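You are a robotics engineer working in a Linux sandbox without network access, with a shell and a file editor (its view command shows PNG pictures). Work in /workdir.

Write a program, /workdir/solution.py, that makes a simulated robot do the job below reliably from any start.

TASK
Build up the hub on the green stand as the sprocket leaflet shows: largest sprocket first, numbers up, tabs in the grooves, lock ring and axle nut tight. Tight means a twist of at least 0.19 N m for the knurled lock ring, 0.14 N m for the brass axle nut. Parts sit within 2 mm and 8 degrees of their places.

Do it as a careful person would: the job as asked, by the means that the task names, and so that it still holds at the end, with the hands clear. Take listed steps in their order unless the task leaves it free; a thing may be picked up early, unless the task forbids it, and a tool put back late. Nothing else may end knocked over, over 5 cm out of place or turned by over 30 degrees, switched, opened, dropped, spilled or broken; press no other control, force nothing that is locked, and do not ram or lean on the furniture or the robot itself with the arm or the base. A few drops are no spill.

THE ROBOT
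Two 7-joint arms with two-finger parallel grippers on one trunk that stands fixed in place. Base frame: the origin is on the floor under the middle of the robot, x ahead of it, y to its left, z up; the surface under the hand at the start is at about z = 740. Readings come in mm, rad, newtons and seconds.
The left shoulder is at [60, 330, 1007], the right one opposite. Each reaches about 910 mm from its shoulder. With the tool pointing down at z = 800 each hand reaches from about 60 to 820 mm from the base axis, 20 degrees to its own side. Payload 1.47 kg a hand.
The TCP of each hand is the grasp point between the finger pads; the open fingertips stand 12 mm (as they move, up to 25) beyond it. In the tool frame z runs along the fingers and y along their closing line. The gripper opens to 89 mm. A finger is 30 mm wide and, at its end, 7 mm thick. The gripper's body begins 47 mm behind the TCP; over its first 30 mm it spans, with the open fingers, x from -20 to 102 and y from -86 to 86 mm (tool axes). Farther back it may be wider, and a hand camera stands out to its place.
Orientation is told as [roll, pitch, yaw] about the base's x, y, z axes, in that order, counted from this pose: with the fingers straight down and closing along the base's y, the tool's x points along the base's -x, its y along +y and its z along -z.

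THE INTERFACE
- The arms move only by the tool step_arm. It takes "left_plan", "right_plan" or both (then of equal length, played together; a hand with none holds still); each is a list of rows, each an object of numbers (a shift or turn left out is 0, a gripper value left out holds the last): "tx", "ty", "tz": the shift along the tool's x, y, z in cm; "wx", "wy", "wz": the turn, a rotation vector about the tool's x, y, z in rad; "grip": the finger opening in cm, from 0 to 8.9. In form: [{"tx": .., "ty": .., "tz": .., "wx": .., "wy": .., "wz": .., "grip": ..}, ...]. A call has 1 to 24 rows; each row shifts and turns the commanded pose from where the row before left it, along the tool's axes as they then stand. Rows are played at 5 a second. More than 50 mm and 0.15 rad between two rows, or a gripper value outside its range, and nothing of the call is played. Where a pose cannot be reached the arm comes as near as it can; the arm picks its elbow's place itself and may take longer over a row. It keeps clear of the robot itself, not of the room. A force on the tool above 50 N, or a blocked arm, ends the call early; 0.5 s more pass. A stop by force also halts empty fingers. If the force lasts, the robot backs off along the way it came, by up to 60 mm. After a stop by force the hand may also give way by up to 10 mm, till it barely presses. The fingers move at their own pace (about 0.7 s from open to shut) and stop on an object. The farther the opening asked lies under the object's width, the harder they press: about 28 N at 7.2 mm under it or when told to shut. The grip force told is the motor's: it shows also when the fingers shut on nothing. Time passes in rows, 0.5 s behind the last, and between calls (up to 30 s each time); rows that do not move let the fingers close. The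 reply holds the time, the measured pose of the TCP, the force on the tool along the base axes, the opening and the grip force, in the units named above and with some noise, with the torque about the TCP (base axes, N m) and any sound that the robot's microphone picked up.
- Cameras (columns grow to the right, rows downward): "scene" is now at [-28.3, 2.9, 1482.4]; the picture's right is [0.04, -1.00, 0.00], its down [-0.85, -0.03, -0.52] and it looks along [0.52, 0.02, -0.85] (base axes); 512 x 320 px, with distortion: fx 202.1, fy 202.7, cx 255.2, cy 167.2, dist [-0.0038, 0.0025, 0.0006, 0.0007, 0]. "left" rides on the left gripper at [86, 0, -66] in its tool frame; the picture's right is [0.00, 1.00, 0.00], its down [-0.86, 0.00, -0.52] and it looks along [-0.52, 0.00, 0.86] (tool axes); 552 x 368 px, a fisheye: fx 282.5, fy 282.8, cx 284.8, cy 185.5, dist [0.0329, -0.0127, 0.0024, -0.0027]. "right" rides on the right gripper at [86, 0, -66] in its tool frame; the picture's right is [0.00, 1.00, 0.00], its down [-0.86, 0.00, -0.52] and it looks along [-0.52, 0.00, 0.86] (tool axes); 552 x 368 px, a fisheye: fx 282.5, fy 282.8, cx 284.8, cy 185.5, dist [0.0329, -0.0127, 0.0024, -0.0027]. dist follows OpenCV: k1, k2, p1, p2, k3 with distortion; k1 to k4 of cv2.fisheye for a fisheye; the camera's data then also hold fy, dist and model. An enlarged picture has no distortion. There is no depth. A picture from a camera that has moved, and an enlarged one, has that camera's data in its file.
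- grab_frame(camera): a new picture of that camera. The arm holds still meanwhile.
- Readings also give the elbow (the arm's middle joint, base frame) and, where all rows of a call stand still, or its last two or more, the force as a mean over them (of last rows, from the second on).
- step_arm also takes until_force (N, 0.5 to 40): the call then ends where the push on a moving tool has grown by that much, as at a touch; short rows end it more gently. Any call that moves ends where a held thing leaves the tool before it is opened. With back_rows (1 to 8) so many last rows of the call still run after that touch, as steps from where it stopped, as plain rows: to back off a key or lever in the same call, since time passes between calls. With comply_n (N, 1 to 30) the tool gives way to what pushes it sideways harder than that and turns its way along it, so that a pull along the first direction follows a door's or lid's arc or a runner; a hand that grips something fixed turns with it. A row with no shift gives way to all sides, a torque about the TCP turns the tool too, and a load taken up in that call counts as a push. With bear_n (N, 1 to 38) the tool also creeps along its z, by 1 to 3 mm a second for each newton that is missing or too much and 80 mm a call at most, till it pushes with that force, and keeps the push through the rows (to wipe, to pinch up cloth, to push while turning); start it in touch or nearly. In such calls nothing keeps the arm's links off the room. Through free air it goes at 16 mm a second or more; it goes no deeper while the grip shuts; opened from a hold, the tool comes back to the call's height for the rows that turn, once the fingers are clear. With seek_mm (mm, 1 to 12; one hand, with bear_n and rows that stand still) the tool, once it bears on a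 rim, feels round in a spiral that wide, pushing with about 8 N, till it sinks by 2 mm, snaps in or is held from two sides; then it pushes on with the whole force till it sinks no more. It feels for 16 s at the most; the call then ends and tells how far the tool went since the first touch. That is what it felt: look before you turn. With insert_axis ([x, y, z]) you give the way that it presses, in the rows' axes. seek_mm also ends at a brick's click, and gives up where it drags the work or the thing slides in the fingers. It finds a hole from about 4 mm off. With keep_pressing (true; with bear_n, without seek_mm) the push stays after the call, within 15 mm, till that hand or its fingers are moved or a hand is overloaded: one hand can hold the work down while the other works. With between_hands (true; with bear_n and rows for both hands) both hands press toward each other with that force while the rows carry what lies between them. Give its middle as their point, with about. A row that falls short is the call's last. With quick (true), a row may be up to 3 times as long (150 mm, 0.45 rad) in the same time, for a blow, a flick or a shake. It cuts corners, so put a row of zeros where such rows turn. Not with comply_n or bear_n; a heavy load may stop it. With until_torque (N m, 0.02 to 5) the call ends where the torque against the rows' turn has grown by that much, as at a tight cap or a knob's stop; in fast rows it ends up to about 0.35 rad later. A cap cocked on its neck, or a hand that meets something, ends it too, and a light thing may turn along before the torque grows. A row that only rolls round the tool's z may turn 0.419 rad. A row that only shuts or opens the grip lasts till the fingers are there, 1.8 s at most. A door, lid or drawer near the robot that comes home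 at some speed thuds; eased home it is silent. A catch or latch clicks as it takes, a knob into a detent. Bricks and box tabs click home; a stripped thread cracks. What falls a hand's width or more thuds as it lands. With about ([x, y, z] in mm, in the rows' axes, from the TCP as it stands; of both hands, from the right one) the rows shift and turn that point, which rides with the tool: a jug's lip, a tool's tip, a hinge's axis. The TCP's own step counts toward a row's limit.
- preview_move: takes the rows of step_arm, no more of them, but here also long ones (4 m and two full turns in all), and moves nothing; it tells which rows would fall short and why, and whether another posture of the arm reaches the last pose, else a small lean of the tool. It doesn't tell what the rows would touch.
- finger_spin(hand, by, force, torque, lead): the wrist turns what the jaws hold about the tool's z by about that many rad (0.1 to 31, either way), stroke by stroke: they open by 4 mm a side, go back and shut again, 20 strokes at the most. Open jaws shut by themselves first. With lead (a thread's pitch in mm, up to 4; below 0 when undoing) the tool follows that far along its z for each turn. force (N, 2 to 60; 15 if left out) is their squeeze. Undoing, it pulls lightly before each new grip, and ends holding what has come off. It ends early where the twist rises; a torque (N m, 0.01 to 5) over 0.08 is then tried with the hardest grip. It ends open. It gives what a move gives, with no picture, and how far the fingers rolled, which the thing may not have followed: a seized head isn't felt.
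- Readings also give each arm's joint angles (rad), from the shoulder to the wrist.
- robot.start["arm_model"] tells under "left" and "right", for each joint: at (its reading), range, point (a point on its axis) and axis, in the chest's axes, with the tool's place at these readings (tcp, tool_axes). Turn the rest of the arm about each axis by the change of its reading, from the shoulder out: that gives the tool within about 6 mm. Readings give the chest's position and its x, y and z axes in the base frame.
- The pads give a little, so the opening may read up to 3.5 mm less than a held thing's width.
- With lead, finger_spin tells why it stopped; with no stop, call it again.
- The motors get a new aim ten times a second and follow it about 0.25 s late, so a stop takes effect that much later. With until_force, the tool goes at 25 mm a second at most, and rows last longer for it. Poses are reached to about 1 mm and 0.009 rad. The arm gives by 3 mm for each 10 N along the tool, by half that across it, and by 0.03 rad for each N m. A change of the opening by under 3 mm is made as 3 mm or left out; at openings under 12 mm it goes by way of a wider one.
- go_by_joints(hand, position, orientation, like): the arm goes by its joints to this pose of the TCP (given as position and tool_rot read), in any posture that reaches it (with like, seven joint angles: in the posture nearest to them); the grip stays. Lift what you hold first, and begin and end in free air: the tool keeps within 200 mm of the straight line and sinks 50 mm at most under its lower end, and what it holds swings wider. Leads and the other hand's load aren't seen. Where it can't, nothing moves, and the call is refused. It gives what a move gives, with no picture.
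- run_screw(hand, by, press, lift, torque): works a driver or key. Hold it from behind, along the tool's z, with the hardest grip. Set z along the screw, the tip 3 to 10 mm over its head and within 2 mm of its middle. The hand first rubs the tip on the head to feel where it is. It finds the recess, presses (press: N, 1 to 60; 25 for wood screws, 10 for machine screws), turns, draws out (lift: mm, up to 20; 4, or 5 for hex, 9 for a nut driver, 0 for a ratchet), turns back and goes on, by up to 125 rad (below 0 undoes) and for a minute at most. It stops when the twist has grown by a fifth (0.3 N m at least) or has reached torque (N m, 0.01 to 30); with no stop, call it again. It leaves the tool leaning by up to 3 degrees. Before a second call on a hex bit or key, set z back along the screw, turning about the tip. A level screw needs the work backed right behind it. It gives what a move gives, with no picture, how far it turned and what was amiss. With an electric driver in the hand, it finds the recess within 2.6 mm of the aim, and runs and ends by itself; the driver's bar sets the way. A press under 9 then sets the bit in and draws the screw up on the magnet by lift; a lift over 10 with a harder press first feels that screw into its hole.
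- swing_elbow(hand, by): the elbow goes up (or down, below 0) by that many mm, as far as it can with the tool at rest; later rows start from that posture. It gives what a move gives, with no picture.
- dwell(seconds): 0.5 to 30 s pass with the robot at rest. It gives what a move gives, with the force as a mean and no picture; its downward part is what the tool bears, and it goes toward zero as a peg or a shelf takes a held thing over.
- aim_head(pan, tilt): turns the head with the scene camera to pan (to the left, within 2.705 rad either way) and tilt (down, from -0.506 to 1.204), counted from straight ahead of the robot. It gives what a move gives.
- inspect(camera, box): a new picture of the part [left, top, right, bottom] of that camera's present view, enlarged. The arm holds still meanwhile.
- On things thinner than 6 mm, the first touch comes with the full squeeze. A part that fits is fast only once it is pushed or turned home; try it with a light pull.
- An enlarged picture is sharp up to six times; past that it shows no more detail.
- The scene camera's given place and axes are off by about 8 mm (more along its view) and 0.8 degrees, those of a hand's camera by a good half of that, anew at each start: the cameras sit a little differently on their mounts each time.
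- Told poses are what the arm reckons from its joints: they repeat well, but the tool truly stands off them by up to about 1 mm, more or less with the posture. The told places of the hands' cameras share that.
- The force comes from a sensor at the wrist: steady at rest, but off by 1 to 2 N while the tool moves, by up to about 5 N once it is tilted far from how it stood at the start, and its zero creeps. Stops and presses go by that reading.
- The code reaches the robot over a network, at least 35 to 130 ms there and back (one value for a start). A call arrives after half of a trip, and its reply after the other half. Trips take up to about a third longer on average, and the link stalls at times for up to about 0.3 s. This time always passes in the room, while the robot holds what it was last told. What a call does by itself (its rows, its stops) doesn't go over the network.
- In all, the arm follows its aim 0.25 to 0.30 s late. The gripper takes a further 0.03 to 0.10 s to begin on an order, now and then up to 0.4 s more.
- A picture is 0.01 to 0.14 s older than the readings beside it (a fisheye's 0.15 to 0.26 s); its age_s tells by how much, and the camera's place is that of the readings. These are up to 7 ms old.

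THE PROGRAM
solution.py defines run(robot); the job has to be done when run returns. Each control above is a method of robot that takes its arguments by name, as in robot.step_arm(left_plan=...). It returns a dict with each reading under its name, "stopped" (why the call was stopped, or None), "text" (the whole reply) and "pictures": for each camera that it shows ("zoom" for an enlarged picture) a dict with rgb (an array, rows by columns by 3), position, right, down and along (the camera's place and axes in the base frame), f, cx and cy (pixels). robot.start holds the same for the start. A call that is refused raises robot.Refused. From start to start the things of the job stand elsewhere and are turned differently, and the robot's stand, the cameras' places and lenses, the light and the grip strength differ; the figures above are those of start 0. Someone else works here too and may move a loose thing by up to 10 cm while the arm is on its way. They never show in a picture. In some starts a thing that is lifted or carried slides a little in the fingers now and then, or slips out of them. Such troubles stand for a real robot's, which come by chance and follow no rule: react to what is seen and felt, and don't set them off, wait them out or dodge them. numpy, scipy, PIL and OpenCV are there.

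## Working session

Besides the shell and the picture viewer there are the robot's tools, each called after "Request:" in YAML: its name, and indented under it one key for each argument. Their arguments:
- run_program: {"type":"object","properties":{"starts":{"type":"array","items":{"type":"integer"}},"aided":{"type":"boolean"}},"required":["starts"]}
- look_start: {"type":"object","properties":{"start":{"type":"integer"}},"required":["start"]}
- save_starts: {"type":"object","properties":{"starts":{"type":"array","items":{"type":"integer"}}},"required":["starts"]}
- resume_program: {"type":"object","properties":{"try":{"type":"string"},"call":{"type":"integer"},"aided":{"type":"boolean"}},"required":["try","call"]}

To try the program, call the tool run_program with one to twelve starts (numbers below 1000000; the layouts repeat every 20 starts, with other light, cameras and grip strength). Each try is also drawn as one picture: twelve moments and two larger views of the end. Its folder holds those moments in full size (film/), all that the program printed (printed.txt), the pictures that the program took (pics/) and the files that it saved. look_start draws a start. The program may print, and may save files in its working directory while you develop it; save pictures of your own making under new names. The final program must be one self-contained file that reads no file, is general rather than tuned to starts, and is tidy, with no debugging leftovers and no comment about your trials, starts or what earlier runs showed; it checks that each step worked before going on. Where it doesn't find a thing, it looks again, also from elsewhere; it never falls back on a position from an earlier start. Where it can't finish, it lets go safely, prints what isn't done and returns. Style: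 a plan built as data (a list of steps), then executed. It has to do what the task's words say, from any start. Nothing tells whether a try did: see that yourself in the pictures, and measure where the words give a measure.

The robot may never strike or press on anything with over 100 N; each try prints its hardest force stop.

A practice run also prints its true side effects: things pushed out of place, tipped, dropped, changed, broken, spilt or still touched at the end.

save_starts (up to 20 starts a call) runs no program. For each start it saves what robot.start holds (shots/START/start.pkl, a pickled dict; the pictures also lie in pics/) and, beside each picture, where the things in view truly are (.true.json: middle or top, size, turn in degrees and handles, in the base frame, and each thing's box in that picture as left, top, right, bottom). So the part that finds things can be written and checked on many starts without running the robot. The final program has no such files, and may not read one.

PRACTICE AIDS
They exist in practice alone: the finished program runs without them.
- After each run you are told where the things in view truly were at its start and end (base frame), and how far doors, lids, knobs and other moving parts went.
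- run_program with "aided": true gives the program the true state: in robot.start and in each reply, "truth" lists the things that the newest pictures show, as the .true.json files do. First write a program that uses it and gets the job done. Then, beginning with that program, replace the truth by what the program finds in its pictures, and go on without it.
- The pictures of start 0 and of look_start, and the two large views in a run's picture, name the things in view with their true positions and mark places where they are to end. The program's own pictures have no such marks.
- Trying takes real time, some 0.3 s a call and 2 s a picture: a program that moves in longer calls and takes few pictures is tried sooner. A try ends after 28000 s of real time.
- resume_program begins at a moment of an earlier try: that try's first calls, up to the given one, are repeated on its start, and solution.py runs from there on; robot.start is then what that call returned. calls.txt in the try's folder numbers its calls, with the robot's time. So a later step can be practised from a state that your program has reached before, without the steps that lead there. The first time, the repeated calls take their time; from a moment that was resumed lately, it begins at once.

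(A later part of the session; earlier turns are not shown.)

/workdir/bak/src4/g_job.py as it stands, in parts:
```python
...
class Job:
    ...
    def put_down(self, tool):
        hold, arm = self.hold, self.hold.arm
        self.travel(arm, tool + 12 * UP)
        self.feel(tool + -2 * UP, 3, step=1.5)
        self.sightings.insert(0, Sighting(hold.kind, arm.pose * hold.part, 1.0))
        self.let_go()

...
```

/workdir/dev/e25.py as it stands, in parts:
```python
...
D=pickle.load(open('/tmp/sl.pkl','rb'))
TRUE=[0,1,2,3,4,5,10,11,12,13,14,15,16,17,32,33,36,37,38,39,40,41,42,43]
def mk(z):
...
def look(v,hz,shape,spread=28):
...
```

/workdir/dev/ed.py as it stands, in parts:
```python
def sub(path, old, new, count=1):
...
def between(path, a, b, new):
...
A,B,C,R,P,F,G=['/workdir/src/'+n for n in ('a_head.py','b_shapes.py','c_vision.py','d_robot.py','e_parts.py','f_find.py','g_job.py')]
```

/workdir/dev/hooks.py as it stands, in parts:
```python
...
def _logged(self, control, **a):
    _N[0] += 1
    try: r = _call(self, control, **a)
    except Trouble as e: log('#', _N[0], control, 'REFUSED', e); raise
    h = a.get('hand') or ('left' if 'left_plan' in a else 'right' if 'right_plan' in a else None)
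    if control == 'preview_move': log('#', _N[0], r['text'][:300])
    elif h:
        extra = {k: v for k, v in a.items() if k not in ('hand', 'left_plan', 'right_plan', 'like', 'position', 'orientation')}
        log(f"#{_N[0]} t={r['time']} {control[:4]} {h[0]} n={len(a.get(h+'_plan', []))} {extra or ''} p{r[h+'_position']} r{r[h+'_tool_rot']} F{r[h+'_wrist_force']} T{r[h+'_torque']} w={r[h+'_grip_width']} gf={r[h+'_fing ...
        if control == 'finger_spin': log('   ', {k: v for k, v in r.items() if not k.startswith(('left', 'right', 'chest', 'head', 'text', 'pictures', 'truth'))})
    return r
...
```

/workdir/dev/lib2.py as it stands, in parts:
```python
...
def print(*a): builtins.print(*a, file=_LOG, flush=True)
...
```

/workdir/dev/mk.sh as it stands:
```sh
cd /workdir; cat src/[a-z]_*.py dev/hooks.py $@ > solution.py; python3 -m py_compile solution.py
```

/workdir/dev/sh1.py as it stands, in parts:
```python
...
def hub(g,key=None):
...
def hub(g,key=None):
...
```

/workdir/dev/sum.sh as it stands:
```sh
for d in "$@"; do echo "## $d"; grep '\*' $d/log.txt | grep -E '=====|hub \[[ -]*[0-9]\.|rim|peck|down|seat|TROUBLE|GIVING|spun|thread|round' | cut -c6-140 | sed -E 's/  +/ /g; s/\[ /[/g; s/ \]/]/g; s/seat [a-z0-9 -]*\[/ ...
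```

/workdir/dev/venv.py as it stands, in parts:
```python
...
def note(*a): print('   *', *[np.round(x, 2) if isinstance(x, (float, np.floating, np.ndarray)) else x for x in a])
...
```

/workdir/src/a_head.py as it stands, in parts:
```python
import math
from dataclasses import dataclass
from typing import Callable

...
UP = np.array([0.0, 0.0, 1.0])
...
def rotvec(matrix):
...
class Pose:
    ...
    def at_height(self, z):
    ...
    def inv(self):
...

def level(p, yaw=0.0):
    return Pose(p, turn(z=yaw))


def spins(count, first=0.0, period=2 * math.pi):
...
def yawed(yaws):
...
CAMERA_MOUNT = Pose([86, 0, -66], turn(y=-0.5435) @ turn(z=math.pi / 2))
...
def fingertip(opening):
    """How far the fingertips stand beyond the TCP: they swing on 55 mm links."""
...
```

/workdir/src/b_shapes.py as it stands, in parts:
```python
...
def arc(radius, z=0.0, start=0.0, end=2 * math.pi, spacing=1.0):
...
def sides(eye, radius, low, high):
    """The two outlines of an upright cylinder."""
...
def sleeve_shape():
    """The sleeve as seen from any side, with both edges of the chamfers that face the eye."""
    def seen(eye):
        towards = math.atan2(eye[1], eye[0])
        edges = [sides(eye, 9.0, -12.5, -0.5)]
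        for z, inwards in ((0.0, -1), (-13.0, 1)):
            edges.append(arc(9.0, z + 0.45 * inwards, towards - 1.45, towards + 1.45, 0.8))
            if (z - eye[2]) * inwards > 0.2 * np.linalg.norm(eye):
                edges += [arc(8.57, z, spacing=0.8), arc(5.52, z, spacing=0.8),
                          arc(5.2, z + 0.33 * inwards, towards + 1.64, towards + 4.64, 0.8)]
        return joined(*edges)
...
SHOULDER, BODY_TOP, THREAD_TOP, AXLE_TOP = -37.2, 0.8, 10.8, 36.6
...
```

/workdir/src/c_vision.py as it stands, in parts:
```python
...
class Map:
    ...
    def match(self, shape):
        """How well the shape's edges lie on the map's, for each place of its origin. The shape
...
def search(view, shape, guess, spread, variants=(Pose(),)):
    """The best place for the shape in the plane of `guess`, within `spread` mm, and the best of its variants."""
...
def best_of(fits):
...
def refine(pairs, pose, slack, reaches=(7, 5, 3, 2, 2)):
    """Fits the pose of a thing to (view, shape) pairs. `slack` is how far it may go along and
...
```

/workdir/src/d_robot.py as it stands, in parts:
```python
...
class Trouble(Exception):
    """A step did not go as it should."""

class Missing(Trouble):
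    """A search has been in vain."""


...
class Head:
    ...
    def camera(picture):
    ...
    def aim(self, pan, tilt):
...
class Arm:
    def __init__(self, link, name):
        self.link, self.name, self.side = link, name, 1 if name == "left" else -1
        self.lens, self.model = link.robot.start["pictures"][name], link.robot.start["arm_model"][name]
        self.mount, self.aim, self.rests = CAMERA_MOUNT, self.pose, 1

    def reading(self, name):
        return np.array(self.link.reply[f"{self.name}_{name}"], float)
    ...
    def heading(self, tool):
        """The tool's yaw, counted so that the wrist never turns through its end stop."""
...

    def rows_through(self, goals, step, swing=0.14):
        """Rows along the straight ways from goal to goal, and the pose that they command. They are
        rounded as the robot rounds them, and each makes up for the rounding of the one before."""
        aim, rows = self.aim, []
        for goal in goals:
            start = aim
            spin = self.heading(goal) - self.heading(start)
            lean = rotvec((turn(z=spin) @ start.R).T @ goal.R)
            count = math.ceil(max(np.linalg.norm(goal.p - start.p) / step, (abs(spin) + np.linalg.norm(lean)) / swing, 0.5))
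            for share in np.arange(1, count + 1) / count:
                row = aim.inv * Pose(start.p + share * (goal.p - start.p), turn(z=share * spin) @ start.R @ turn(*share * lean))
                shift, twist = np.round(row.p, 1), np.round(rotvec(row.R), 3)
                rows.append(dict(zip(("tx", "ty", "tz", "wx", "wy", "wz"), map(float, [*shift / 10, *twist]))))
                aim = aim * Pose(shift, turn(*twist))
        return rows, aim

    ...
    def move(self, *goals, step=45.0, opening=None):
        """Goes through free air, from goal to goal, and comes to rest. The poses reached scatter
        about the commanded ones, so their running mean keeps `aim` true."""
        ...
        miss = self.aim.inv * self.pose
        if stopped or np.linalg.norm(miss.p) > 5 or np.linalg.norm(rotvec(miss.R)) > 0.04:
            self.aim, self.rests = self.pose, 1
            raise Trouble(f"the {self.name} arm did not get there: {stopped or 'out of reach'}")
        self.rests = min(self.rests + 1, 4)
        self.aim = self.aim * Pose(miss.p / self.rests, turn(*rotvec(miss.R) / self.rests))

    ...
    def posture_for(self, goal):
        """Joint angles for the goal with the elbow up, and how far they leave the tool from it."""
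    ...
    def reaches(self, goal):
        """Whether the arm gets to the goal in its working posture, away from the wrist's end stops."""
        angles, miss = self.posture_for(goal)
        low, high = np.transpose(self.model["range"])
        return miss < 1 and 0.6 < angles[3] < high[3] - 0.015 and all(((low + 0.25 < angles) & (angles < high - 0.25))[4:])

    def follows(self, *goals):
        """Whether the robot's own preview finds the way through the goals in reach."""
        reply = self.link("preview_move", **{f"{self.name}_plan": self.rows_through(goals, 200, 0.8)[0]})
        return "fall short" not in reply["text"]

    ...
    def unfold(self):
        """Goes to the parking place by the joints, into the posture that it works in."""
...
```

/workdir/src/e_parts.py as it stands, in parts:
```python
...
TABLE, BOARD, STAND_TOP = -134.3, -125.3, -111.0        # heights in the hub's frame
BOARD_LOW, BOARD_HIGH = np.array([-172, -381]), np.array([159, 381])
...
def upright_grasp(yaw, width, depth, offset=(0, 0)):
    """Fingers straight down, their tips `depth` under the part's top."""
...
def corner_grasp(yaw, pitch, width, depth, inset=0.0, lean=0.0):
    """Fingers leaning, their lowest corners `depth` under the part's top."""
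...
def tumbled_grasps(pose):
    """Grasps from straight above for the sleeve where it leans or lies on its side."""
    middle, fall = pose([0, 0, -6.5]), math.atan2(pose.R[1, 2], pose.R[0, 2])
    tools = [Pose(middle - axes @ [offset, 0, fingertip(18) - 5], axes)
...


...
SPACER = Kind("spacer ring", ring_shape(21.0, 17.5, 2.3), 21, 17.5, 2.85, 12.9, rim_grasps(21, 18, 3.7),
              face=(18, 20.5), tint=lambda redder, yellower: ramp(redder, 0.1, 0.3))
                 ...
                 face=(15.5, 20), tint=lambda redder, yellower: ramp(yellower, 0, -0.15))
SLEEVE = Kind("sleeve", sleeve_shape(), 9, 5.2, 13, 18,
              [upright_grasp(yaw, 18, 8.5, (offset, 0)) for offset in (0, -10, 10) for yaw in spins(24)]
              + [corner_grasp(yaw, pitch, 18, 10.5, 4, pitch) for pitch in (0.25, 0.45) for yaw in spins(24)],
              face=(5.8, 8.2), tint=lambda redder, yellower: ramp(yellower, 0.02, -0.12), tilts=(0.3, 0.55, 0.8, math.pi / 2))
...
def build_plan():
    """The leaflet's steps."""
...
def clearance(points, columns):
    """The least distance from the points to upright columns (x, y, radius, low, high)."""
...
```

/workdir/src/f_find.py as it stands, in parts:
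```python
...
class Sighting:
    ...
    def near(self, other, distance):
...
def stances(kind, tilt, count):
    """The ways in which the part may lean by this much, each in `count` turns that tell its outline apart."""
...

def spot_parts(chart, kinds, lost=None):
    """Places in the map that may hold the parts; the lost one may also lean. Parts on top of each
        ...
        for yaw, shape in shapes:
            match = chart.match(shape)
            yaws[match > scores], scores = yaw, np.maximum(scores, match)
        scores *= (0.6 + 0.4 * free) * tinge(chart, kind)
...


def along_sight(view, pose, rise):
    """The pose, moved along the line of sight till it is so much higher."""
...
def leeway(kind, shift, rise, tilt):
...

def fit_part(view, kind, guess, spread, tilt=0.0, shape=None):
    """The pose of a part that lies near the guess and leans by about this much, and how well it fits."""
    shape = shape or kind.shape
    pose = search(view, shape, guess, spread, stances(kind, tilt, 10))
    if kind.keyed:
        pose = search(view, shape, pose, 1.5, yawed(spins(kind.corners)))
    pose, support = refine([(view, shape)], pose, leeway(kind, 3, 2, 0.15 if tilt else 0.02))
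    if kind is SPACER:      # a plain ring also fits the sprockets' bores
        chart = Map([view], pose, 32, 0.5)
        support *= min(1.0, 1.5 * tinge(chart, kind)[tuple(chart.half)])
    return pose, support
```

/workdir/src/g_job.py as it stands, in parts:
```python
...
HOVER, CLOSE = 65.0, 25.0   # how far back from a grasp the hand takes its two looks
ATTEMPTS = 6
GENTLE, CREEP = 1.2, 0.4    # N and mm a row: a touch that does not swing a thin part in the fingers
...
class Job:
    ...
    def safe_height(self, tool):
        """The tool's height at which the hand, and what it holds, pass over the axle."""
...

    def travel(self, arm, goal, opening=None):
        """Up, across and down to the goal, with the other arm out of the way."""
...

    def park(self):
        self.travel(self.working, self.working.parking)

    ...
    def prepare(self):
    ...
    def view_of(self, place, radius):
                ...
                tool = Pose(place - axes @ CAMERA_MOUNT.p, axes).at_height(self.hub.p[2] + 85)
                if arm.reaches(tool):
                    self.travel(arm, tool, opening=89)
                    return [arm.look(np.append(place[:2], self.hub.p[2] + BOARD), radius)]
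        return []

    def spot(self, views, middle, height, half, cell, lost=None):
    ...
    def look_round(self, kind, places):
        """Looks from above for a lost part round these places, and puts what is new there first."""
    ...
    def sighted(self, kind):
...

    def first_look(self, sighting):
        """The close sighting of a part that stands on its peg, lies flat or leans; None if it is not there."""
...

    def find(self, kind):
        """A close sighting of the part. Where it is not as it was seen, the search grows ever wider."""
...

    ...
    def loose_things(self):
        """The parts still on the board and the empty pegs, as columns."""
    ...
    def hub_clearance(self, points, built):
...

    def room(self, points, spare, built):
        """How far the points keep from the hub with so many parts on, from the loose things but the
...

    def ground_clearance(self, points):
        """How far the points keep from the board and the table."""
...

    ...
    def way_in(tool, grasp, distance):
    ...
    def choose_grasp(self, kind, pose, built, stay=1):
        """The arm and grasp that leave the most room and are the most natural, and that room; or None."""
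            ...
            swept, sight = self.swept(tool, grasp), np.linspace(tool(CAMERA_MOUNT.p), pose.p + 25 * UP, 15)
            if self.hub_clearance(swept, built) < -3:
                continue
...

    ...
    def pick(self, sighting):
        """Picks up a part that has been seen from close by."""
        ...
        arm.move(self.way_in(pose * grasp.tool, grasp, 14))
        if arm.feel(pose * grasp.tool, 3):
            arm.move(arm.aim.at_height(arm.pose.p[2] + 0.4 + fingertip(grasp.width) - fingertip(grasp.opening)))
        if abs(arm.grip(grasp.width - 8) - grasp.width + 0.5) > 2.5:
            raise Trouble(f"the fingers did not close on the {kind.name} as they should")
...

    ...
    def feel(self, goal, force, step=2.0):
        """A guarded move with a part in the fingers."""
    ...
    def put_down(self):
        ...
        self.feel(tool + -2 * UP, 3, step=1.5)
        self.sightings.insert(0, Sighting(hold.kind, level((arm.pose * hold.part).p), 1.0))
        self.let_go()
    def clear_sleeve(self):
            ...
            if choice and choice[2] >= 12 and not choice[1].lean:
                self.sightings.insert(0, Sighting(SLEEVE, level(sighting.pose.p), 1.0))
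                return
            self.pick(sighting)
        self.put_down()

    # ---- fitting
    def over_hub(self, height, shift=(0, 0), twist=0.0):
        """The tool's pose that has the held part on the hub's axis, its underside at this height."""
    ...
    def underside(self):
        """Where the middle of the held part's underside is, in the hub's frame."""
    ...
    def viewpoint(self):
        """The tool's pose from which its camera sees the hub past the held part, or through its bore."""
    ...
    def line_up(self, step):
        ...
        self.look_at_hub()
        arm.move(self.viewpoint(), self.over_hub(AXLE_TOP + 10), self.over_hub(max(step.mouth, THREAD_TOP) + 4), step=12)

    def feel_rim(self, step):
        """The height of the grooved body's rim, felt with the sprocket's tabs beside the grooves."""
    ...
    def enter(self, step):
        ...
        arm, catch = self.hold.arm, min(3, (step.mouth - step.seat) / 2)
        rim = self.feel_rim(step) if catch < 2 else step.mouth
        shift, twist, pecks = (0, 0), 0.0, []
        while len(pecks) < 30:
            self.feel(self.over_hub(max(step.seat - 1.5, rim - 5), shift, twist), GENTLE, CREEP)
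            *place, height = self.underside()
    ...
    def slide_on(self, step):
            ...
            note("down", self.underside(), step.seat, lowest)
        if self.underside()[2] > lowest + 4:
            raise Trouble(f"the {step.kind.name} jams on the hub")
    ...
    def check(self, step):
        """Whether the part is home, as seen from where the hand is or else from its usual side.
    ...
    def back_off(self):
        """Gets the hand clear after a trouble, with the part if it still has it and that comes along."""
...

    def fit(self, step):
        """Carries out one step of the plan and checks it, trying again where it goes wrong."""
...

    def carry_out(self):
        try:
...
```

View /tmp/a.png

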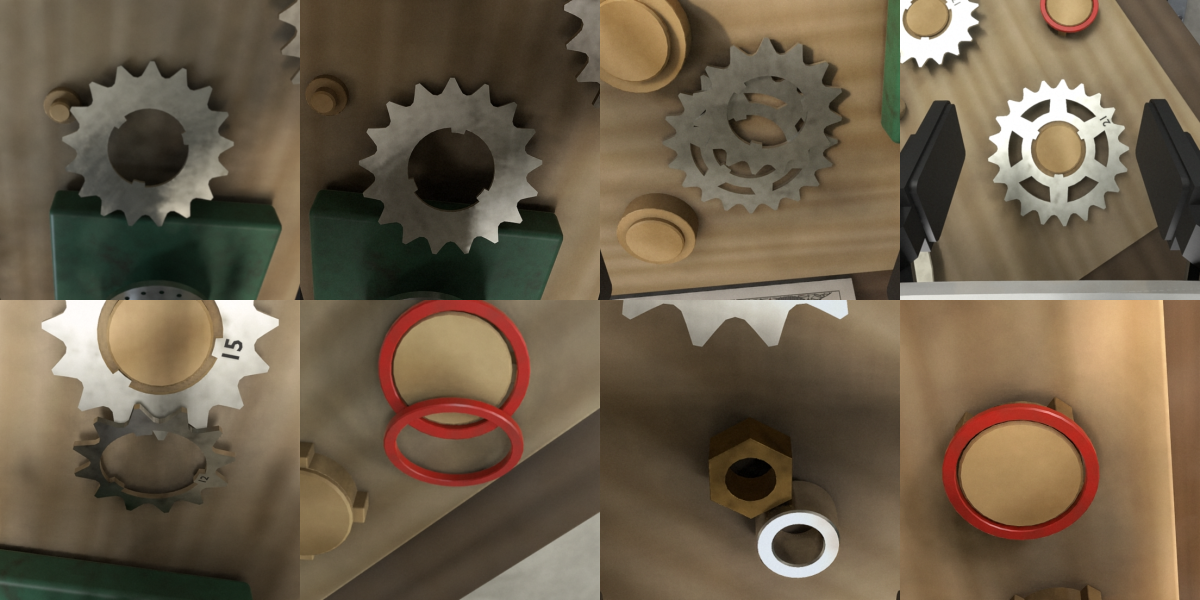

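```bash
cd /workdir; mkdir -p bak/src5; cp src/* bak/src5/; cat dev/ed.py; cat > /tmp/p.py <<'E'
exec(open('/workdir/dev/ed.py').read())
sub(B,'sides(eye, 9.0, -12.5, -0.5)','sides(eye, 9.0, -11.5, -0.5)')
sub(B,'(-13.0, 1)','(-12.0, 1)')
sub(B,'arc(5.52, z, spacing=0.8)','arc(5.62, z, spacing=0.8)')
sub(B,'arc(5.2, z + 0.33','arc(5.3, z + 0.33')
sub(P,'pose([0, 0, -6.5])','pose([0, 0, -6])')
sub(P,'sleeve_shape(), 9, 5.2, 13, 18,','sleeve_shape(), 9, 5.3, 12, 17,')
sub(P,'upright_grasp(yaw, 18, 8.5, (offset, 0))','upright_grasp(yaw, 18, 8, (offset, 0))')
sub(P,'corner_grasp(yaw, pitch, 18, 10.5, 4, pitch)','corner_grasp(yaw, pitch, 18, 10, 4, pitch)')

# few edges are weak evidence
sub(F,'''def spot_parts(chart''','''def evidence(shape, eye):
    """A shape that shows only a few straight edges fits many things, so it counts for less."""
    return min(1.0, len(shape(eye)[0]) / 180) ** 0.5


def spot_parts(chart''')
sub(F,'match = chart.match(shape)\n','match = chart.match(shape) * evidence(shape, chart.eye)\n')
between(F,'def fit_part(','    if kind is SPACER:','''def fit_part(view, kind, guess, spread, tilt=0.0, shape=None):
    """The pose of a part that lies near the guess and leans by about this much, and how well it fits."""
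    shape, ways, fits = shape or kind.shape, stances(kind, tilt, 10), []
    for variants in [[way] for way in ways] if kind is SLEEVE else [ways]:
        pose = search(view, shape, guess, spread, variants)
        if kind.keyed:
            pose = search(view, shape, pose, 1.5, yawed(spins(kind.corners)))
        pose, support = refine([(view, shape)], pose, leeway(kind, 3, 2, 0.15 if tilt else 0.02))
        fits.append((pose, support * evidence(kind.shape, pose.inv(view.camera.p))))
    pose, support = best_of(fits)
''')

# the arm
sub(R,'''class Missing(Trouble):''','''class OutOfReach(Trouble):
    """An arm does not get to a pose."""


class Missing(Trouble):''')
sub(R,'''self.mount, self.aim, self.rests = CAMERA_MOUNT, self.pose, 1
''','''self.mount, self.aim, self.rests = CAMERA_MOUNT, self.pose, 1
        self.missed = []        # goals that it has lately failed to reach
''')
sub(R,'def rows_through(self, goals, step, swing=0.14):','def rows_through(self, goals, step, swing=0.14, sink=25.0):')
sub(R,'''            count = math.ceil(max(np.linalg.norm(goal.p - start.p) / step, (abs(spin) + np.linalg.norm(lean)) / swing, 0.5))
''','''            count = math.ceil(max(np.linalg.norm(goal.p - start.p) / step, (start.p[2] - goal.p[2]) / sink,
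                                  (abs(spin) + np.linalg.norm(lean)) / swing, 0.5))
''')
sub(R,'''            raise Trouble(f"the {self.name} arm did not get there: {stopped or 'out of reach'}")
''','''            if stopped and "left the tool" in stopped:
                raise Trouble(f"the part slipped out of the {self.name} hand")
            self.missed.append(goals[-1])
            raise OutOfReach(f"the {self.name} arm did not get there: {stopped or 'it fell short'}")
''')
sub(R,'''        angles, miss = self.posture_for(goal)
        low, high''','''        if any(math.dist(goal.p, missed.p) < 100 and angle_between(goal, missed) < 0.3 for missed in self.missed):
            return False
        angles, miss = self.posture_for(goal)
        low, high''')
sub(R,'self.rows_through(goals, 200, 0.8)[0]','self.rows_through(goals, 200, 0.8, 200)[0]')
sub(A,'''def level(p, yaw''','''def angle_between(one, other):
    return np.linalg.norm(rotvec(one.R.T @ other.R))


def level(p, yaw''')
sub(R,'np.linalg.norm(rotvec(miss.R)) > 0.04','angle_between(self.aim, self.pose) > 0.04')

between(G,'    def travel(self','    def park(self)','''    def route(self, start, goal):
        """Up, across and down to the goal."""
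        if math.dist(goal.p[:2], start.p[:2]) < 30 and angle_between(start, goal) < 0.3:
            return [goal.at_height(max(goal.p[2], start.p[2])), goal]
        height = max(self.safe_height(start), self.safe_height(goal))
        return [pose.at_height(max(height, pose.p[2])) for pose in (start, goal)] + [goal]

    def travel(self, arm, goal, opening=None):
        """Goes to the goal with the other arm out of the way, from a fresh posture if need be."""
        if self.working is not arm:
            self.park()
        self.working = arm
        if not arm.follows(*self.route(arm.aim, goal)):
            note("UNFOLD", arm.name, goal.p, arm.heading(goal), arm.reading("joint angles"))
            arm.feel(arm.aim.at_height(max(arm.aim.p[2] + 5, self.safe_height(arm.aim) + 70)), 12, step=5)
            arm.unfold()
            if not arm.follows(*self.route(arm.aim, goal)):
                arm.missed.append(goal)
                raise OutOfReach(f"the {arm.name} arm cannot get there")
        arm.move(*self.route(arm.aim, goal), step=30 if self.hold else 45, opening=opening)

''')
sub(G,'''                if arm.reaches(tool):
                    self.travel(arm, tool, opening=89)
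                    return [arm.look(np.append(place[:2], self.hub.p[2] + BOARD), radius)]
''','''                if arm.reaches(tool):
                    with suppress(OutOfReach):
                        self.travel(arm, tool, opening=89)
                        return [arm.look(np.append(place[:2], self.hub.p[2] + BOARD), radius)]
''')
sub(A,'import math\n','import math\nfrom contextlib import suppress\n')
between(G,'    def first_look(self','    def find(self','''    def look_closely(self, sighting):
        """A sighting from where the hand would go in, of a part that stands on its peg, lies flat or leans."""
        kind, guess = sighting.kind, level(sighting.pose.p)
        choice = self.choose_grasp(kind, sighting.pose, self.done)
        if not choice:
            return Sighting(kind, guess, 0.0)
        arm, grasp, _ = choice
        self.travel(arm, self.way_in(sighting.pose * grasp.tool, grasp, HOVER), opening=min(89, grasp.opening + 20))
        view = arm.look(guess.p, kind.radius + 28)
        guesses = [along_sight(view, guess, self.hub.p[2] + top - guess.p[2]) for top in kind.tops]
        fits = [fit_part(view, kind, start, 26) for start in guesses]
        if best_of(fits)[1] < 0.7:
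            fits += [fit_part(view, kind, start, 26, tilt) for tilt in kind.tilts for start in guesses[::2]]
        pose, support = best_of(fits)
        note("look", kind.name, pose.p, pose.yaw, pose.tilt, support)
        return Sighting(kind, pose, support, view)

    def first_look(self, sighting):
        """The close sighting of a part, or None if it is not there. A doubtful one gets another look."""
        found = self.look_closely(sighting)
        if found.score > 0.42 and (found.score < 0.57 or found.pose.tilt > 0.2 or not found.near(sighting, 20)):
            found = self.look_closely(found)
        return found if found.score > 0.57 else None

''')
between(G,'    def room(self','    def ground_clearance','''    def clutter_clearance(self, points):
        """How far the points keep from the leaflet and the clutter that slope up behind the board."""
        ahead, _, up = self.bench.inv(points).T
        return (0.7 * (BOARD_HIGH[0] + up - BOARD - ahead)).min()

    def room(self, points, spare, built):
        """How far the points keep from the hub with so many parts on and from all else but the thing at `spare`."""
        others = [column for column in self.loose_things() if math.dist(column[:2], spare[:2]) > column[2]]
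        return min(self.hub_clearance(points, built), clearance(points, others), self.clutter_clearance(points))

''')
sub(G,'if self.hub_clearance(swept, built) < -3:','if self.hub_clearance(swept, built) < -3 or self.clutter_clearance(swept) < -8:')
sub(G,'''        if arm.feel(pose * grasp.tool, 3):
            arm.move(arm.aim.at_height(arm.pose.p[2] + 0.4 + fingertip(grasp.width) - fingertip(grasp.opening)))
''','''        arm.feel(pose * grasp.tool, 3)
''')
sub(G,'''        arm.move(self.viewpoint(), self.over_hub(AXLE_TOP + 10), self.over_hub(max(step.mouth, THREAD_TOP) + 4), step=12)
''','''        lowest = AXLE_TOP + 8 if step.mouth == AXLE_TOP else THREAD_TOP + 4
        arm.move(self.viewpoint(), self.over_hub(AXLE_TOP + 10), self.over_hub(lowest), step=12)

    def feel_axle(self):
        """Sets the held part's face on the axle: the height felt tells how far off it is along the line of sight."""
        hold, arm = self.hold, self.hold.arm
        aside = 4.5 * (self.hubs[arm].R.T @ arm.aim.R)[:2, 1]
        arm.move(self.over_hub(AXLE_TOP + 6, aside))
        if not self.feel(self.over_hub(AXLE_TOP - 7, aside), GENTLE, CREEP):
            raise Trouble("the axle is not felt where it should be")
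        error, part = self.underside()[2] - AXLE_TOP, arm.pose * hold.part
        note("axle", self.underside())
        ray = part.p - arm.pose(arm.mount.p)
        hold.part = arm.pose.inv * (part + ray * (np.clip(error, -0.4, 0.4) - error) / ray[2])
        arm.move(arm.aim + 2.5 * UP, self.over_hub(AXLE_TOP + 2.5))
''')
sub(G,'''        rim = self.feel_rim(step) if catch < 2 else step.mouth
''','''        rim = self.feel_rim(step) if catch < 2 else step.mouth
        if step.mouth == AXLE_TOP:
            self.feel_axle()
''')
sub(G,'if self.underside()[2] > lowest + 4:','if self.underside()[2] > lowest + 4 and step.kind is not SLEEVE:')
between(G,'    def fit(self, step):','    def carry_out(self)','''    def attempt(self, action, *arguments):
        """What the action returns, or None if it runs into a trouble that another try may get round."""
        try:
            return action(*arguments)
        except Missing:
            raise
        except Trouble as trouble:
            note("TROUBLE", trouble)
            print(f"trying again: {trouble}")
            self.back_off()
            return None

    def put_on(self, step):
        if not self.hold:
            self.pick(self.find(step.kind))
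        (self.screw_on if step.torque else self.slide_on)(step)

    def review(self, step):
        """Whether the part that has left the hand is home. If it is not on the hub, it is looked for."""
        place = self.working.pose.p
        if math.dist(place[:2], self.hub.p[:2]) < 90 and self.check(step):
            return True
        if not any(sighting.view for sighting in self.sighted(step.kind)):
            self.look_round(step.kind, [place])
        return False

    def fit(self, step):
        """Carries out one step of the plan and checks it, trying again where it goes wrong."""
        for arm in self.arms:
            arm.missed.clear()
        for _ in range(ATTEMPTS):
            self.attempt(self.put_on, step)
            if not self.hold and self.attempt(self.review, step):
                return
        raise Trouble(f"the {step.kind.name} did not get home")

    def make_room(self):
        with suppress(Missing):
            for _ in range(ATTEMPTS):
                if self.attempt(self.clear_sleeve):
                    return
                if not self.hold:
                    self.look_round(SLEEVE, [self.working.pose.p])

''')
sub(G,'''                self.sightings.insert(0, Sighting(SLEEVE, level(sighting.pose.p), 1.0))
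                return
            self.pick(sighting)
        self.put_down()
''','''                self.sightings.insert(0, Sighting(SLEEVE, sighting.pose, 1.0))
                return True
            self.pick(sighting)
        self.put_down()
        return True
''')
sub(G,'Sighting(hold.kind, level((arm.pose * hold.part).p), 1.0)','Sighting(hold.kind, arm.pose * hold.part, 1.0)')
E
python3 /tmp/p.py && cat > dev/e32.py <<'E'
exec(open('/workdir/dev/e25.py').read().split("if __name__")[0])
def closely(view,hz,kind=SLEEVE):
    guess=level(view.z['P']); guesses=[along_sight(view, guess, hz + top - guess.p[2]) for top in kind.tops]
    fits = [fit_part(view, kind, start, 26) for start in guesses]
    if best_of(fits)[1] < 0.7: fits += [fit_part(view, kind, start, 26, tilt) for tilt in kind.tilts for start in guesses[::2]]
    return best_of(fits)
import sys
for i in range(int(sys.argv[1]),44,2):
    run,z,h,s,t=D[i]; t0=time.time(); p,s=closely(mk(z),h[2]); print(i,'T' if i in TRUE else '-',round(s,2),round(p.tilt,2),round(p([0,0,-6])[2]-h[2]-TABLE,1),round(time.time()-t0),end=' | ')
E
(OMP_NUM_THREADS=1 python3 dev/e32.py 0 > /tmp/o0 & OMP_NUM_THREADS=1 python3 dev/e32.py 1 > /tmp/o1; wait); cat /tmp/o0 /tmp/o1
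```

```text
def sub(path, old, new, count=1):
    s=open(path).read(); assert old in s, (path, old[:60]); open(path,'w').write(s.replace(old,new,count))
def between(path, a, b, new):
    s=open(path).read(); i=s.index(a); j=s.index(b,i) if b else len(s); open(path,'w').write(s[:i]+new+s[j:])
A,B,C,R,P,F,G=['/workdir/src/'+n for n in ('a_head.py','b_shapes.py','c_vision.py','d_robot.py','e_parts.py','f_find.py','g_job.py')]
0 T 0.83 0.6 9.4 4 | 2 T 0.81 0.0 5.3 0 | 4 T 0.73 0.0 6.6 0 | 6 - 0.37 1.59 4.6 4 | 8 - 0.36 0.29 5.7 4 | 10 T 0.85 0.0 6.7 0 | 12 T 0.84 0.0 19.2 0 | 14 T 0.89 0.01 14.1 0 | 16 T 0.82 0.0 14.5 0 | 18 - 0.18 1.56 5.9 4 | 20 - 0.39 1.59 6.6 4 | 22 - 0.43 1.6 19.2 4 | 24 - 0.41 1.53 3.6 4 | 26 - 0.24 0.82 5.8 4 | 28 - 0.4 1.6 7.5 4 | 30 - 0.33 1.47 22.3 4 | 32 T 0.5 1.58 12.1 4 | 34 - 0.27 0.91 6.6 4 | 36 T 0.41 1.57 15.7 4 | 38 T 0.8 0.01 13.9 0 | 40 T 0.7 0.0 6.1 0 | 42 T 0.89 0.0 15.0 0 | 1 T 0.82 0.64 9.3 4 | 3 T 0.83 0.0 6.0 0 | 5 T 0.83 0.0 4.9 0 | 7 - 0.34 0.81 2.4 4 | 9 - 0.36 0.83 21.1 4 | 11 T 0.83 1.57 17.1 4 | 13 T 0.86 0.01 14.1 0 | 15 T 0.87 0.0 15.8 0 | 17 T 0.76 1.58 8.5 4 | 19 - 0.4 1.34 2.3 4 | 21 - 0.39 1.32 3.6 4 | 23 - 0.38 1.58 5.4 4 | 25 - 0.25 0.85 21.0 4 | 27 - 0.44 1.38 4.0 4 | 29 - 0.31 1.68 21.6 4 | 31 - 0.27 1.69 21.8 4 | 33 T 0.81 1.57 7.6 4 | 35 - 0.26 1.53 19.8 4 | 37 T 0.61 1.56 12.5 4 | 39 T 0.82 0.0 6.2 0 | 41 T 0.85 0.0 15.2 0 | 43 T 0.84 0.0 13.8 0 | 
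```

```bash
cd /workdir; cat > dev/e33.py <<'E'
exec(open('/workdir/dev/e25.py').read().split("if __name__")[0])
for i in (37,33,17,11,0,1):
    run,z,h,s,t=D[i]; view=mk(z); kind=SLEEVE; guess=level(view.z['P']); guesses=[along_sight(view, guess, h[2] + top - guess.p[2]) for top in kind.tops]
    out=[]
    for g in guesses:
        p,s=fit_part(view,kind,g,26,math.pi/2 if i>1 else .55); o=[round(s,2),round(p([0,0,-6])[2]-h[2]-TABLE,1)]
        for _ in range(2): p,s=refine([(view,kind.shape)],p,leeway(kind,3,2,.15))
        out.append(o+[round(s,2),round(p([0,0,-6])[2]-h[2]-TABLE,1)])
    print(i,np.array(out).tolist())
E
python3 dev/e33.py
```

```text
37 [[0.61, 12.5, 0.77, 8.3], [0.75, 9.0, 0.77, 8.2], [0.58, 6.3, 0.57, 6.2]]
33 [[0.46, 11.4, 0.81, 7.6], [0.8, 7.8, 0.82, 7.6], [0.81, 7.6, 0.81, 7.6]]
17 [[0.34, 18.5, 0.43, 13.0], [0.76, 9.1, 0.76, 8.7], [0.76, 8.5, 0.75, 8.7]]
11 [[0.83, 17.1, 0.82, 16.8], [0.83, 16.6, 0.84, 16.8], [0.6, 7.0, 0.81, 16.5]]
0 [[0.66, 13.4, 0.83, 10.0], [0.81, 10.4, 0.84, 9.9], [0.83, 9.4, 0.83, 9.9]]
1 [[0.48, 14.1, 0.53, 12.9], [0.5, 13.0, 0.49, 10.3], [0.6, 6.5, 0.8, 9.1]]
```

```bash
cd /workdir; cat > /tmp/p.py <<'E'
exec(open('/workdir/dev/ed.py').read())
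sub(G,'for start in guesses[::2]]','for start in guesses]')
sub(F,'''        pose, support = refine([(view, shape)], pose, leeway(kind, 3, 2, 0.15 if tilt else 0.02))
''','''        pose, support = refine([(view, shape)], pose, leeway(kind, 3, 2, 0.15 if tilt else 0.02))
        if tilt and support > 0.4:
            pose, support = refine([(view, shape)], pose, leeway(kind, 3, 2, 0.15))
''')
E
python3 /tmp/p.py; cat > dev/t7.py <<'E'

def run(robot):
    full = build_plan(); job = Job(robot, full[-2:] + full[:-2]); job.prepare(); job.make_room()
    for step in job.plan[:2]:
        note("=====", job.done, step.kind.name)
        try: job.fit(step)
        except Trouble as e: note('TROUBLE END', e); break
        job.done += 1
    job.park()
E
sed -i "s/if control == 'preview_move': log('#', _N\[0\], r\['text'\]\[:300\])/if control == 'preview_move': 'every row is in reach' in r['text'] or log('#', _N[0], 'PREVIEW', r['text'][:400])/" dev/hooks.py; sed -i "s/rim|peck/rim|axle \\\\[|UNFOLD|peck/" dev/sum.sh; sh dev/mk.sh dev/t7.py
```

```text
(no output)
```

Request:
run_program:
  starts: [20,34,36,21,31,23]
  aided: true

```text
start 20: the program ran to its end; ended at 338 s after 117 calls; force stops 0; side effects: none; picture: runs/033_start20/film.png
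truly, at the start (base frame, mm): spoke guard middle [518.0, 270.0, 762.0], turned -90.0 degrees; twenty-eight-tooth sprocket middle [522.0, 120.0, 762.0], turned -90.0 degrees; spacer ring middle [302.0, 181.0, 760.0], turned -90.0 degrees; twenty-four-tooth sprocket middle [525.0, -340.0, 762.0], turned -90.0 degrees; spacer ring middle [308.0, 111.0, 760.0], turned -90.0 degrees; twenty-one-tooth sprocket middle [360.0, 265.0, 762.0], turned -90.0 degrees; spacer ring middle [308.0, 41.0, 760.0], turned -90.0 degrees; nineteen-tooth sprocket middle [535.0, -210.0, 762.0], turned -90.0 degrees; spacer ring middle [308.0, -123.0, 760.0], turned -90.0 degrees; seventeen-tooth sprocket middle [395.0, 139.0, 762.0], turned -90.0 degrees; spacer ring middle [315.0, -191.0, 760.0], turned -90.0 degrees; fifteen-tooth sprocket middle [435.0, -191.0, 762.0], turned -90.0 degrees; spacer ring middle [318.0, -259.0, 760.0], turned -90.0 degrees; thirteen-tooth sprocket middle [312.0, -41.0, 762.0], turned -90.0 degrees; spacer ring middle [330.0, -327.0, 760.0], turned -90.0 degrees; twelve-tooth sprocket middle [418.0, -286.0, 762.0], turned -90.0 degrees
truly, at the end (base frame, mm): spoke guard middle [518.0, 270.0, 762.0], turned -90.0 degrees; twenty-eight-tooth sprocket middle [522.0, 120.0, 762.0], turned -90.0 degrees; spacer ring middle [302.0, 181.0, 760.0], turned -90.0 degrees; twenty-four-tooth sprocket middle [525.0, -340.0, 762.0], turned -90.0 degrees; spacer ring middle [308.0, 111.0, 760.0], turned -90.0 degrees; twenty-one-tooth sprocket middle [360.0, 265.0, 762.0], turned -90.0 degrees; spacer ring middle [308.0, 41.0, 760.0], turned -90.0 degrees; nineteen-tooth sprocket middle [535.0, -210.0, 762.0], turned -90.0 degrees; spacer ring middle [308.0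, -123.0, 760.0], turned -90.0 degrees; seventeen-tooth sprocket middle [395.0, 139.0, 762.0], turned -90.0 degrees; spacer ring middle [315.0, -191.0, 760.0], turned -90.0 degrees; fifteen-tooth sprocket middle [435.0, -191.0, 762.0], turned -90.0 degrees; spacer ring middle [318.0, -259.0, 760.0], turned -90.0 degrees; thirteen-tooth sprocket middle [312.0, -41.0, 762.0], turned -90.0 degrees; spacer ring middle [330.0, -327.0, 760.0], turned -90.0 degrees; twelve-tooth sprocket middle [418.0, -286.0, 762.0], turned -90.0 degrees

start 34: the program ran to its end; ended at 590 s after 213 calls; force stops 0; side effects: none; picture: runs/033_start34/film.png
truly, at the start (base frame, mm): spoke guard middle [468.0, 320.0, 762.0], turned -90.0 degrees; twenty-eight-tooth sprocket middle [472.0, 170.0, 762.0], turned -90.0 degrees; spacer ring middle [252.0, 231.0, 760.0], turned -90.0 degrees; twenty-four-tooth sprocket middle [475.0, -290.0, 762.0], turned -90.0 degrees; spacer ring middle [258.0, 161.0, 760.0], turned -90.0 degrees; twenty-one-tooth sprocket middle [310.0, 315.0, 762.0], turned -90.0 degrees; spacer ring middle [258.0, 91.0, 760.0], turned -90.0 degrees; nineteen-tooth sprocket middle [485.0, -160.0, 762.0], turned -90.0 degrees; spacer ring middle [258.0, -73.0, 760.0], turned -90.0 degrees; seventeen-tooth sprocket middle [345.0, 189.0, 762.0], turned -90.0 degrees; spacer ring middle [265.0, -141.0, 760.0], turned -90.0 degrees; fifteen-tooth sprocket middle [385.0, -141.0, 762.0], turned -90.0 degrees; spacer ring middle [268.0, -209.0, 760.0], turned -90.0 degrees; thirteen-tooth sprocket middle [262.0, 9.0, 762.0], turned -90.0 degrees; spacer ring middle [280.0, -277.0, 760.0], turned -90.0 degrees; twelve-tooth sprocket middle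 [368.0, -236.0, 762.0], turned -90.0 degrees
truly, at the end (base frame, mm): spoke guard middle [468.0, 320.0, 762.0], turned -90.0 degrees; twenty-eight-tooth sprocket middle [472.0, 170.0, 762.0], turned -90.0 degrees; spacer ring middle [252.0, 232.0, 760.0], turned -90.0 degrees; twenty-four-tooth sprocket middle [475.0, -290.0, 762.0], turned -90.0 degrees; spacer ring middle [258.0, 162.0, 760.0], turned -90.0 degrees; twenty-one-tooth sprocket middle [310.0, 315.0, 762.0], turned -90.0 degrees; spacer ring middle [258.0, 92.0, 760.0], turned -90.0 degrees; nineteen-tooth sprocket middle [485.0, -160.0, 762.0], turned -90.0 degrees; spacer ring middle [258.0, -72.0, 760.0], turned -90.0 degrees; seventeen-tooth sprocket middle [345.0, 189.0, 762.0], turned -90.0 degrees; spacer ring middle [265.0, -140.0, 760.0], turned -90.0 degrees; fifteen-tooth sprocket middle [385.0, -141.0, 762.0], turned -90.0 degrees; spacer ring middle [268.0, -208.0, 760.0], turned -90.0 degrees; thirteen-tooth sprocket middle [262.0, 9.0, 762.0], turned -90.0 degrees; spacer ring middle [280.0, -276.0, 760.0], turned -90.0 degrees; twelve-tooth sprocket middle [368.0, -236.0, 762.0], turned -90.0 degrees

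start 36: the program ran to its end; ended at 408 s after 156 calls; force stops 0; side effects: none; picture: runs/033_start36/film.png
truly, at the start (base frame, mm): spoke guard middle [518.0, 270.0, 762.0], turned -90.0 degrees; twenty-eight-tooth sprocket middle [522.0, 120.0, 762.0], turned -90.0 degrees; spacer ring middle [302.0, 181.0, 760.0], turned -90.0 degrees; twenty-four-tooth sprocket middle [525.0, -340.0, 762.0], turned -90.0 degrees; spacer ring middle [308.0, 111.0, 760.0], turned -90.0 degrees; twenty-one-tooth sprocket middle [360.0, 265.0, 762.0], turned -90.0 degrees; spacer ring middle [308.0, 41.0, 760.0], turned -90.0 degrees; nineteen-tooth sprocket middle [535.0, -210.0, 762.0], turned -90.0 degrees; spacer ring middle [308.0, -123.0, 760.0], turned -90.0 degrees; seventeen-tooth sprocket middle [395.0, 139.0, 762.0], turned -90.0 degrees; spacer ring middle [315.0, -191.0, 760.0], turned -90.0 degrees; fifteen-tooth sprocket middle [435.0, -191.0, 762.0], turned -90.0 degrees; spacer ring middle [318.0, -259.0, 760.0], turned -90.0 degrees; thirteen-tooth sprocket middle [312.0, -41.0, 762.0], turned -90.0 degrees; spacer ring middle [330.0, -327.0, 760.0], turned -90.0 degrees; twelve-tooth sprocket middle [418.0, -286.0, 762.0], turned -90.0 degrees
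truly, at the end (base frame, mm): spoke guard middle [518.0, 270.0, 762.0], turned -90.0 degrees; twenty-eight-tooth sprocket middle [522.0, 120.0, 762.0], turned -90.0 degrees; spacer ring middle [302.0, 181.0, 760.0], turned -90.0 degrees; twenty-four-tooth sprocket middle [525.0, -340.0, 762.0], turned -90.0 degrees; spacer ring middle [308.0, 111.0, 760.0], turned -90.0 degrees; twenty-one-tooth sprocket middle [360.0, 265.0, 762.0], turned -90.0 degrees; spacer ring middle [308.0, 41.0, 760.0], turned -90.0 degrees; nineteen-tooth sprocket middle [535.0, -210.0, 762.0], turned -90.0 degrees; spacer ring middle [308.0, -123.0, 760.0], turned -90.0 degrees; seventeen-tooth sprocket middle [395.0, 139.0, 762.0], turned -90.0 degrees; spacer ring middle [315.0, -191.0, 760.0], turned -90.0 degrees; fifteen-tooth sprocket middle [435.0, -191.0, 762.0], turned -90.0 degrees; spacer ring middle [318.0, -259.0, 760.0], turned -90.0 degrees; thirteen-tooth sprocket middle [312.0, -41.0, 762.0], turned -90.0 degrees; spacer ring middle [330.0, -327.0, 760.0], turned -90.0 degrees; twelve-tooth sprocket middle [418.0, -286.0, 762.0], turned -90.0 degrees

start 21: the program ran to its end; ended at 300 s after 110 calls; force stops 0; side effects: none; picture: runs/033_start21/film.png
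truly, at the start (base frame, mm): spoke guard middle [468.0, 370.0, 762.0], turned -90.0 degrees; twenty-eight-tooth sprocket middle [472.0, 220.0, 762.0], turned -90.0 degrees; spacer ring middle [252.0, 281.0, 760.0], turned -90.0 degrees; twenty-four-tooth sprocket middle [475.0, -240.0, 762.0], turned -90.0 degrees; spacer ring middle [258.0, 211.0, 760.0], turned -90.0 degrees; twenty-one-tooth sprocket middle [310.0, 365.0, 762.0], turned -90.0 degrees; spacer ring middle [258.0, 141.0, 760.0], turned -90.0 degrees; nineteen-tooth sprocket middle [485.0, -110.0, 762.0], turned -90.0 degrees; spacer ring middle [258.0, -23.0, 760.0], turned -90.0 degrees; seventeen-tooth sprocket middle [345.0, 239.0, 762.0], turned -90.0 degrees; spacer ring middle [265.0, -91.0, 760.0], turned -90.0 degrees; fifteen-tooth sprocket middle [385.0, -91.0, 762.0], turned -90.0 degrees; spacer ring middle [268.0, -159.0, 760.0], turned -90.0 degrees; thirteen-tooth sprocket middle [262.0, 59.0, 762.0], turned -90.0 degrees; spacer ring middle [280.0, -227.0, 760.0], turned -90.0 degrees; twelve-tooth sprocket middle [368.0, -186.0, 762.0], turned -90.0 degrees
truly, at the end (base frame, mm): spoke guard middle [468.0, 370.0, 762.0], turned -90.0 degrees; twenty-eight-tooth sprocket middle [472.0, 220.0, 762.0], turned -90.0 degrees; spacer ring middle [252.0, 281.0, 760.0], turned -90.0 degrees; twenty-four-tooth sprocket middle [475.0, -240.0, 762.0], turned -90.0 degrees; spacer ring middle [258.0, 211.0, 760.0], turned -90.0 degrees; twenty-one-tooth sprocket middle [310.0, 365.0, 762.0], turned -90.0 degrees; spacer ring middle [258.0, 141.0, 760.0], turned -90.0 degrees; nineteen-tooth sprocket middle [485.0, -110.0, 762.0], turned -90.0 degrees; spacer ring middle [258.0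, -23.0, 760.0], turned -90.0 degrees; seventeen-tooth sprocket middle [345.0, 239.0, 762.0], turned -90.0 degrees; spacer ring middle [265.0, -91.0, 760.0], turned -90.0 degrees; fifteen-tooth sprocket middle [385.0, -91.0, 762.0], turned -90.0 degrees; spacer ring middle [268.0, -159.0, 760.0], turned -90.0 degrees; thirteen-tooth sprocket middle [262.0, 59.0, 762.0], turned -90.0 degrees; spacer ring middle [280.0, -227.0, 760.0], turned -90.0 degrees; twelve-tooth sprocket middle [368.0, -186.0, 762.0], turned -90.0 degrees

start 31: the program ran to its end; ended at 289 s after 103 calls; force stops 0; side effects: none; picture: runs/033_start31/film.png
truly, at the start (base frame, mm): spoke guard middle [618.0, 320.0, 762.0], turned -90.0 degrees; twenty-eight-tooth sprocket middle [622.0, 170.0, 762.0], turned -90.0 degrees; spacer ring middle [402.0, 231.0, 760.0], turned -90.0 degrees; twenty-four-tooth sprocket middle [625.0, -290.0, 762.0], turned -90.0 degrees; spacer ring middle [408.0, 161.0, 760.0], turned -90.0 degrees; twenty-one-tooth sprocket middle [460.0, 315.0, 762.0], turned -90.0 degrees; spacer ring middle [408.0, 91.0, 760.0], turned -90.0 degrees; nineteen-tooth sprocket middle [635.0, -160.0, 762.0], turned -90.0 degrees; spacer ring middle [408.0, -73.0, 760.0], turned -90.0 degrees; seventeen-tooth sprocket middle [495.0, 189.0, 762.0], turned -90.0 degrees; spacer ring middle [415.0, -141.0, 760.0], turned -90.0 degrees; fifteen-tooth sprocket middle [535.0, -141.0, 762.0], turned -90.0 degrees; spacer ring middle [418.0, -209.0, 760.0], turned -90.0 degrees; thirteen-tooth sprocket middle [412.0, 9.0, 762.0], turned -90.0 degrees; spacer ring middle [430.0, -277.0, 760.0], turned -90.0 degrees; twelve-tooth sprocket middle [518.0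, -236.0, 762.0], turned -90.0 degrees
truly, at the end (base frame, mm): spoke guard middle [618.0, 320.0, 762.0], turned -90.0 degrees; twenty-eight-tooth sprocket middle [622.0, 170.0, 762.0], turned -90.0 degrees; spacer ring middle [402.0, 231.0, 760.0], turned -90.0 degrees; twenty-four-tooth sprocket middle [625.0, -290.0, 762.0], turned -90.0 degrees; spacer ring middle [408.0, 161.0, 760.0], turned -90.0 degrees; twenty-one-tooth sprocket middle [460.0, 315.0, 762.0], turned -90.0 degrees; spacer ring middle [408.0, 91.0, 760.0], turned -90.0 degrees; nineteen-tooth sprocket middle [635.0, -160.0, 762.0], turned -90.0 degrees; spacer ring middle [408.0, -73.0, 760.0], turned -90.0 degrees; seventeen-tooth sprocket middle [495.0, 189.0, 762.0], turned -90.0 degrees; spacer ring middle [415.0, -141.0, 760.0], turned -90.0 degrees; fifteen-tooth sprocket middle [535.0, -141.0, 762.0], turned -90.0 degrees; spacer ring middle [418.0, -209.0, 760.0], turned -90.0 degrees; thirteen-tooth sprocket middle [412.0, 9.0, 762.0], turned -90.0 degrees; spacer ring middle [430.0, -277.0, 760.0], turned -90.0 degrees; twelve-tooth sprocket middle [518.0, -236.0, 762.0], turned -90.0 degrees

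start 23: the program ran to its end; ended at 288 s after 109 calls; force stops 0; side effects: none; picture: runs/033_start23/film.png
truly, at the start (base frame, mm): spoke guard middle [568.0, 270.0, 762.0], turned -90.0 degrees; twenty-eight-tooth sprocket middle [572.0, 120.0, 762.0], turned -90.0 degrees; spacer ring middle [352.0, 181.0, 760.0], turned -90.0 degrees; twenty-four-tooth sprocket middle [575.0, -340.0, 762.0], turned -90.0 degrees; spacer ring middle [358.0, 111.0, 760.0], turned -90.0 degrees; twenty-one-tooth sprocket middle [410.0, 265.0, 762.0], turned -90.0 degrees; spacer ring middle [358.0, 41.0, 760.0], turned -90.0 degrees; nineteen-tooth sprocket middle [585.0, -210.0, 762.0], turned -90.0 degrees; spacer ring middle [358.0, -123.0, 760.0], turned -90.0 degrees; seventeen-tooth sprocket middle [445.0, 139.0, 762.0], turned -90.0 degrees; spacer ring middle [365.0, -190.0, 760.0], turned -90.0 degrees; fifteen-tooth sprocket middle [485.0, -191.0, 762.0], turned -90.0 degrees; spacer ring middle [368.0, -258.0, 760.0], turned -90.0 degrees; thirteen-tooth sprocket middle [362.0, -41.0, 762.0], turned -90.0 degrees; spacer ring middle [380.0, -326.0, 760.0], turned -90.0 degrees; twelve-tooth sprocket middle [468.0, -286.0, 762.0], turned -90.0 degrees
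truly, at the end (base frame, mm): spoke guard middle [568.0, 270.0, 762.0], turned -90.0 degrees; twenty-eight-tooth sprocket middle [572.0, 120.0, 762.0], turned -90.0 degrees; spacer ring middle [352.0, 181.0, 760.0], turned -90.0 degrees; twenty-four-tooth sprocket middle [575.0, -340.0, 762.0], turned -90.0 degrees; spacer ring middle [358.0, 111.0, 760.0], turned -90.0 degrees; twenty-one-tooth sprocket middle [410.0, 265.0, 762.0], turned -90.0 degrees; spacer ring middle [358.0, 41.0, 760.0], turned -90.0 degrees; nineteen-tooth sprocket middle [585.0, -210.0, 762.0], turned -90.0 degrees; spacer ring middle [358.0, -123.0, 760.0], turned -90.0 degrees; seventeen-tooth sprocket middle [445.0, 139.0, 762.0], turned -90.0 degrees; spacer ring middle [365.0, -191.0, 760.0], turned -90.0 degrees; fifteen-tooth sprocket middle [485.0, -191.0, 762.0], turned -90.0 degrees; spacer ring middle [368.0, -259.0, 760.0], turned -90.0 degrees; thirteen-tooth sprocket middle [362.0, -41.0, 762.0], turned -90.0 degrees; spacer ring middle [380.0, -327.0, 760.0], turned -90.0 degrees; twelve-tooth sprocket middle [468.0, -286.0, 762.0], turned -90.0 degrees
```

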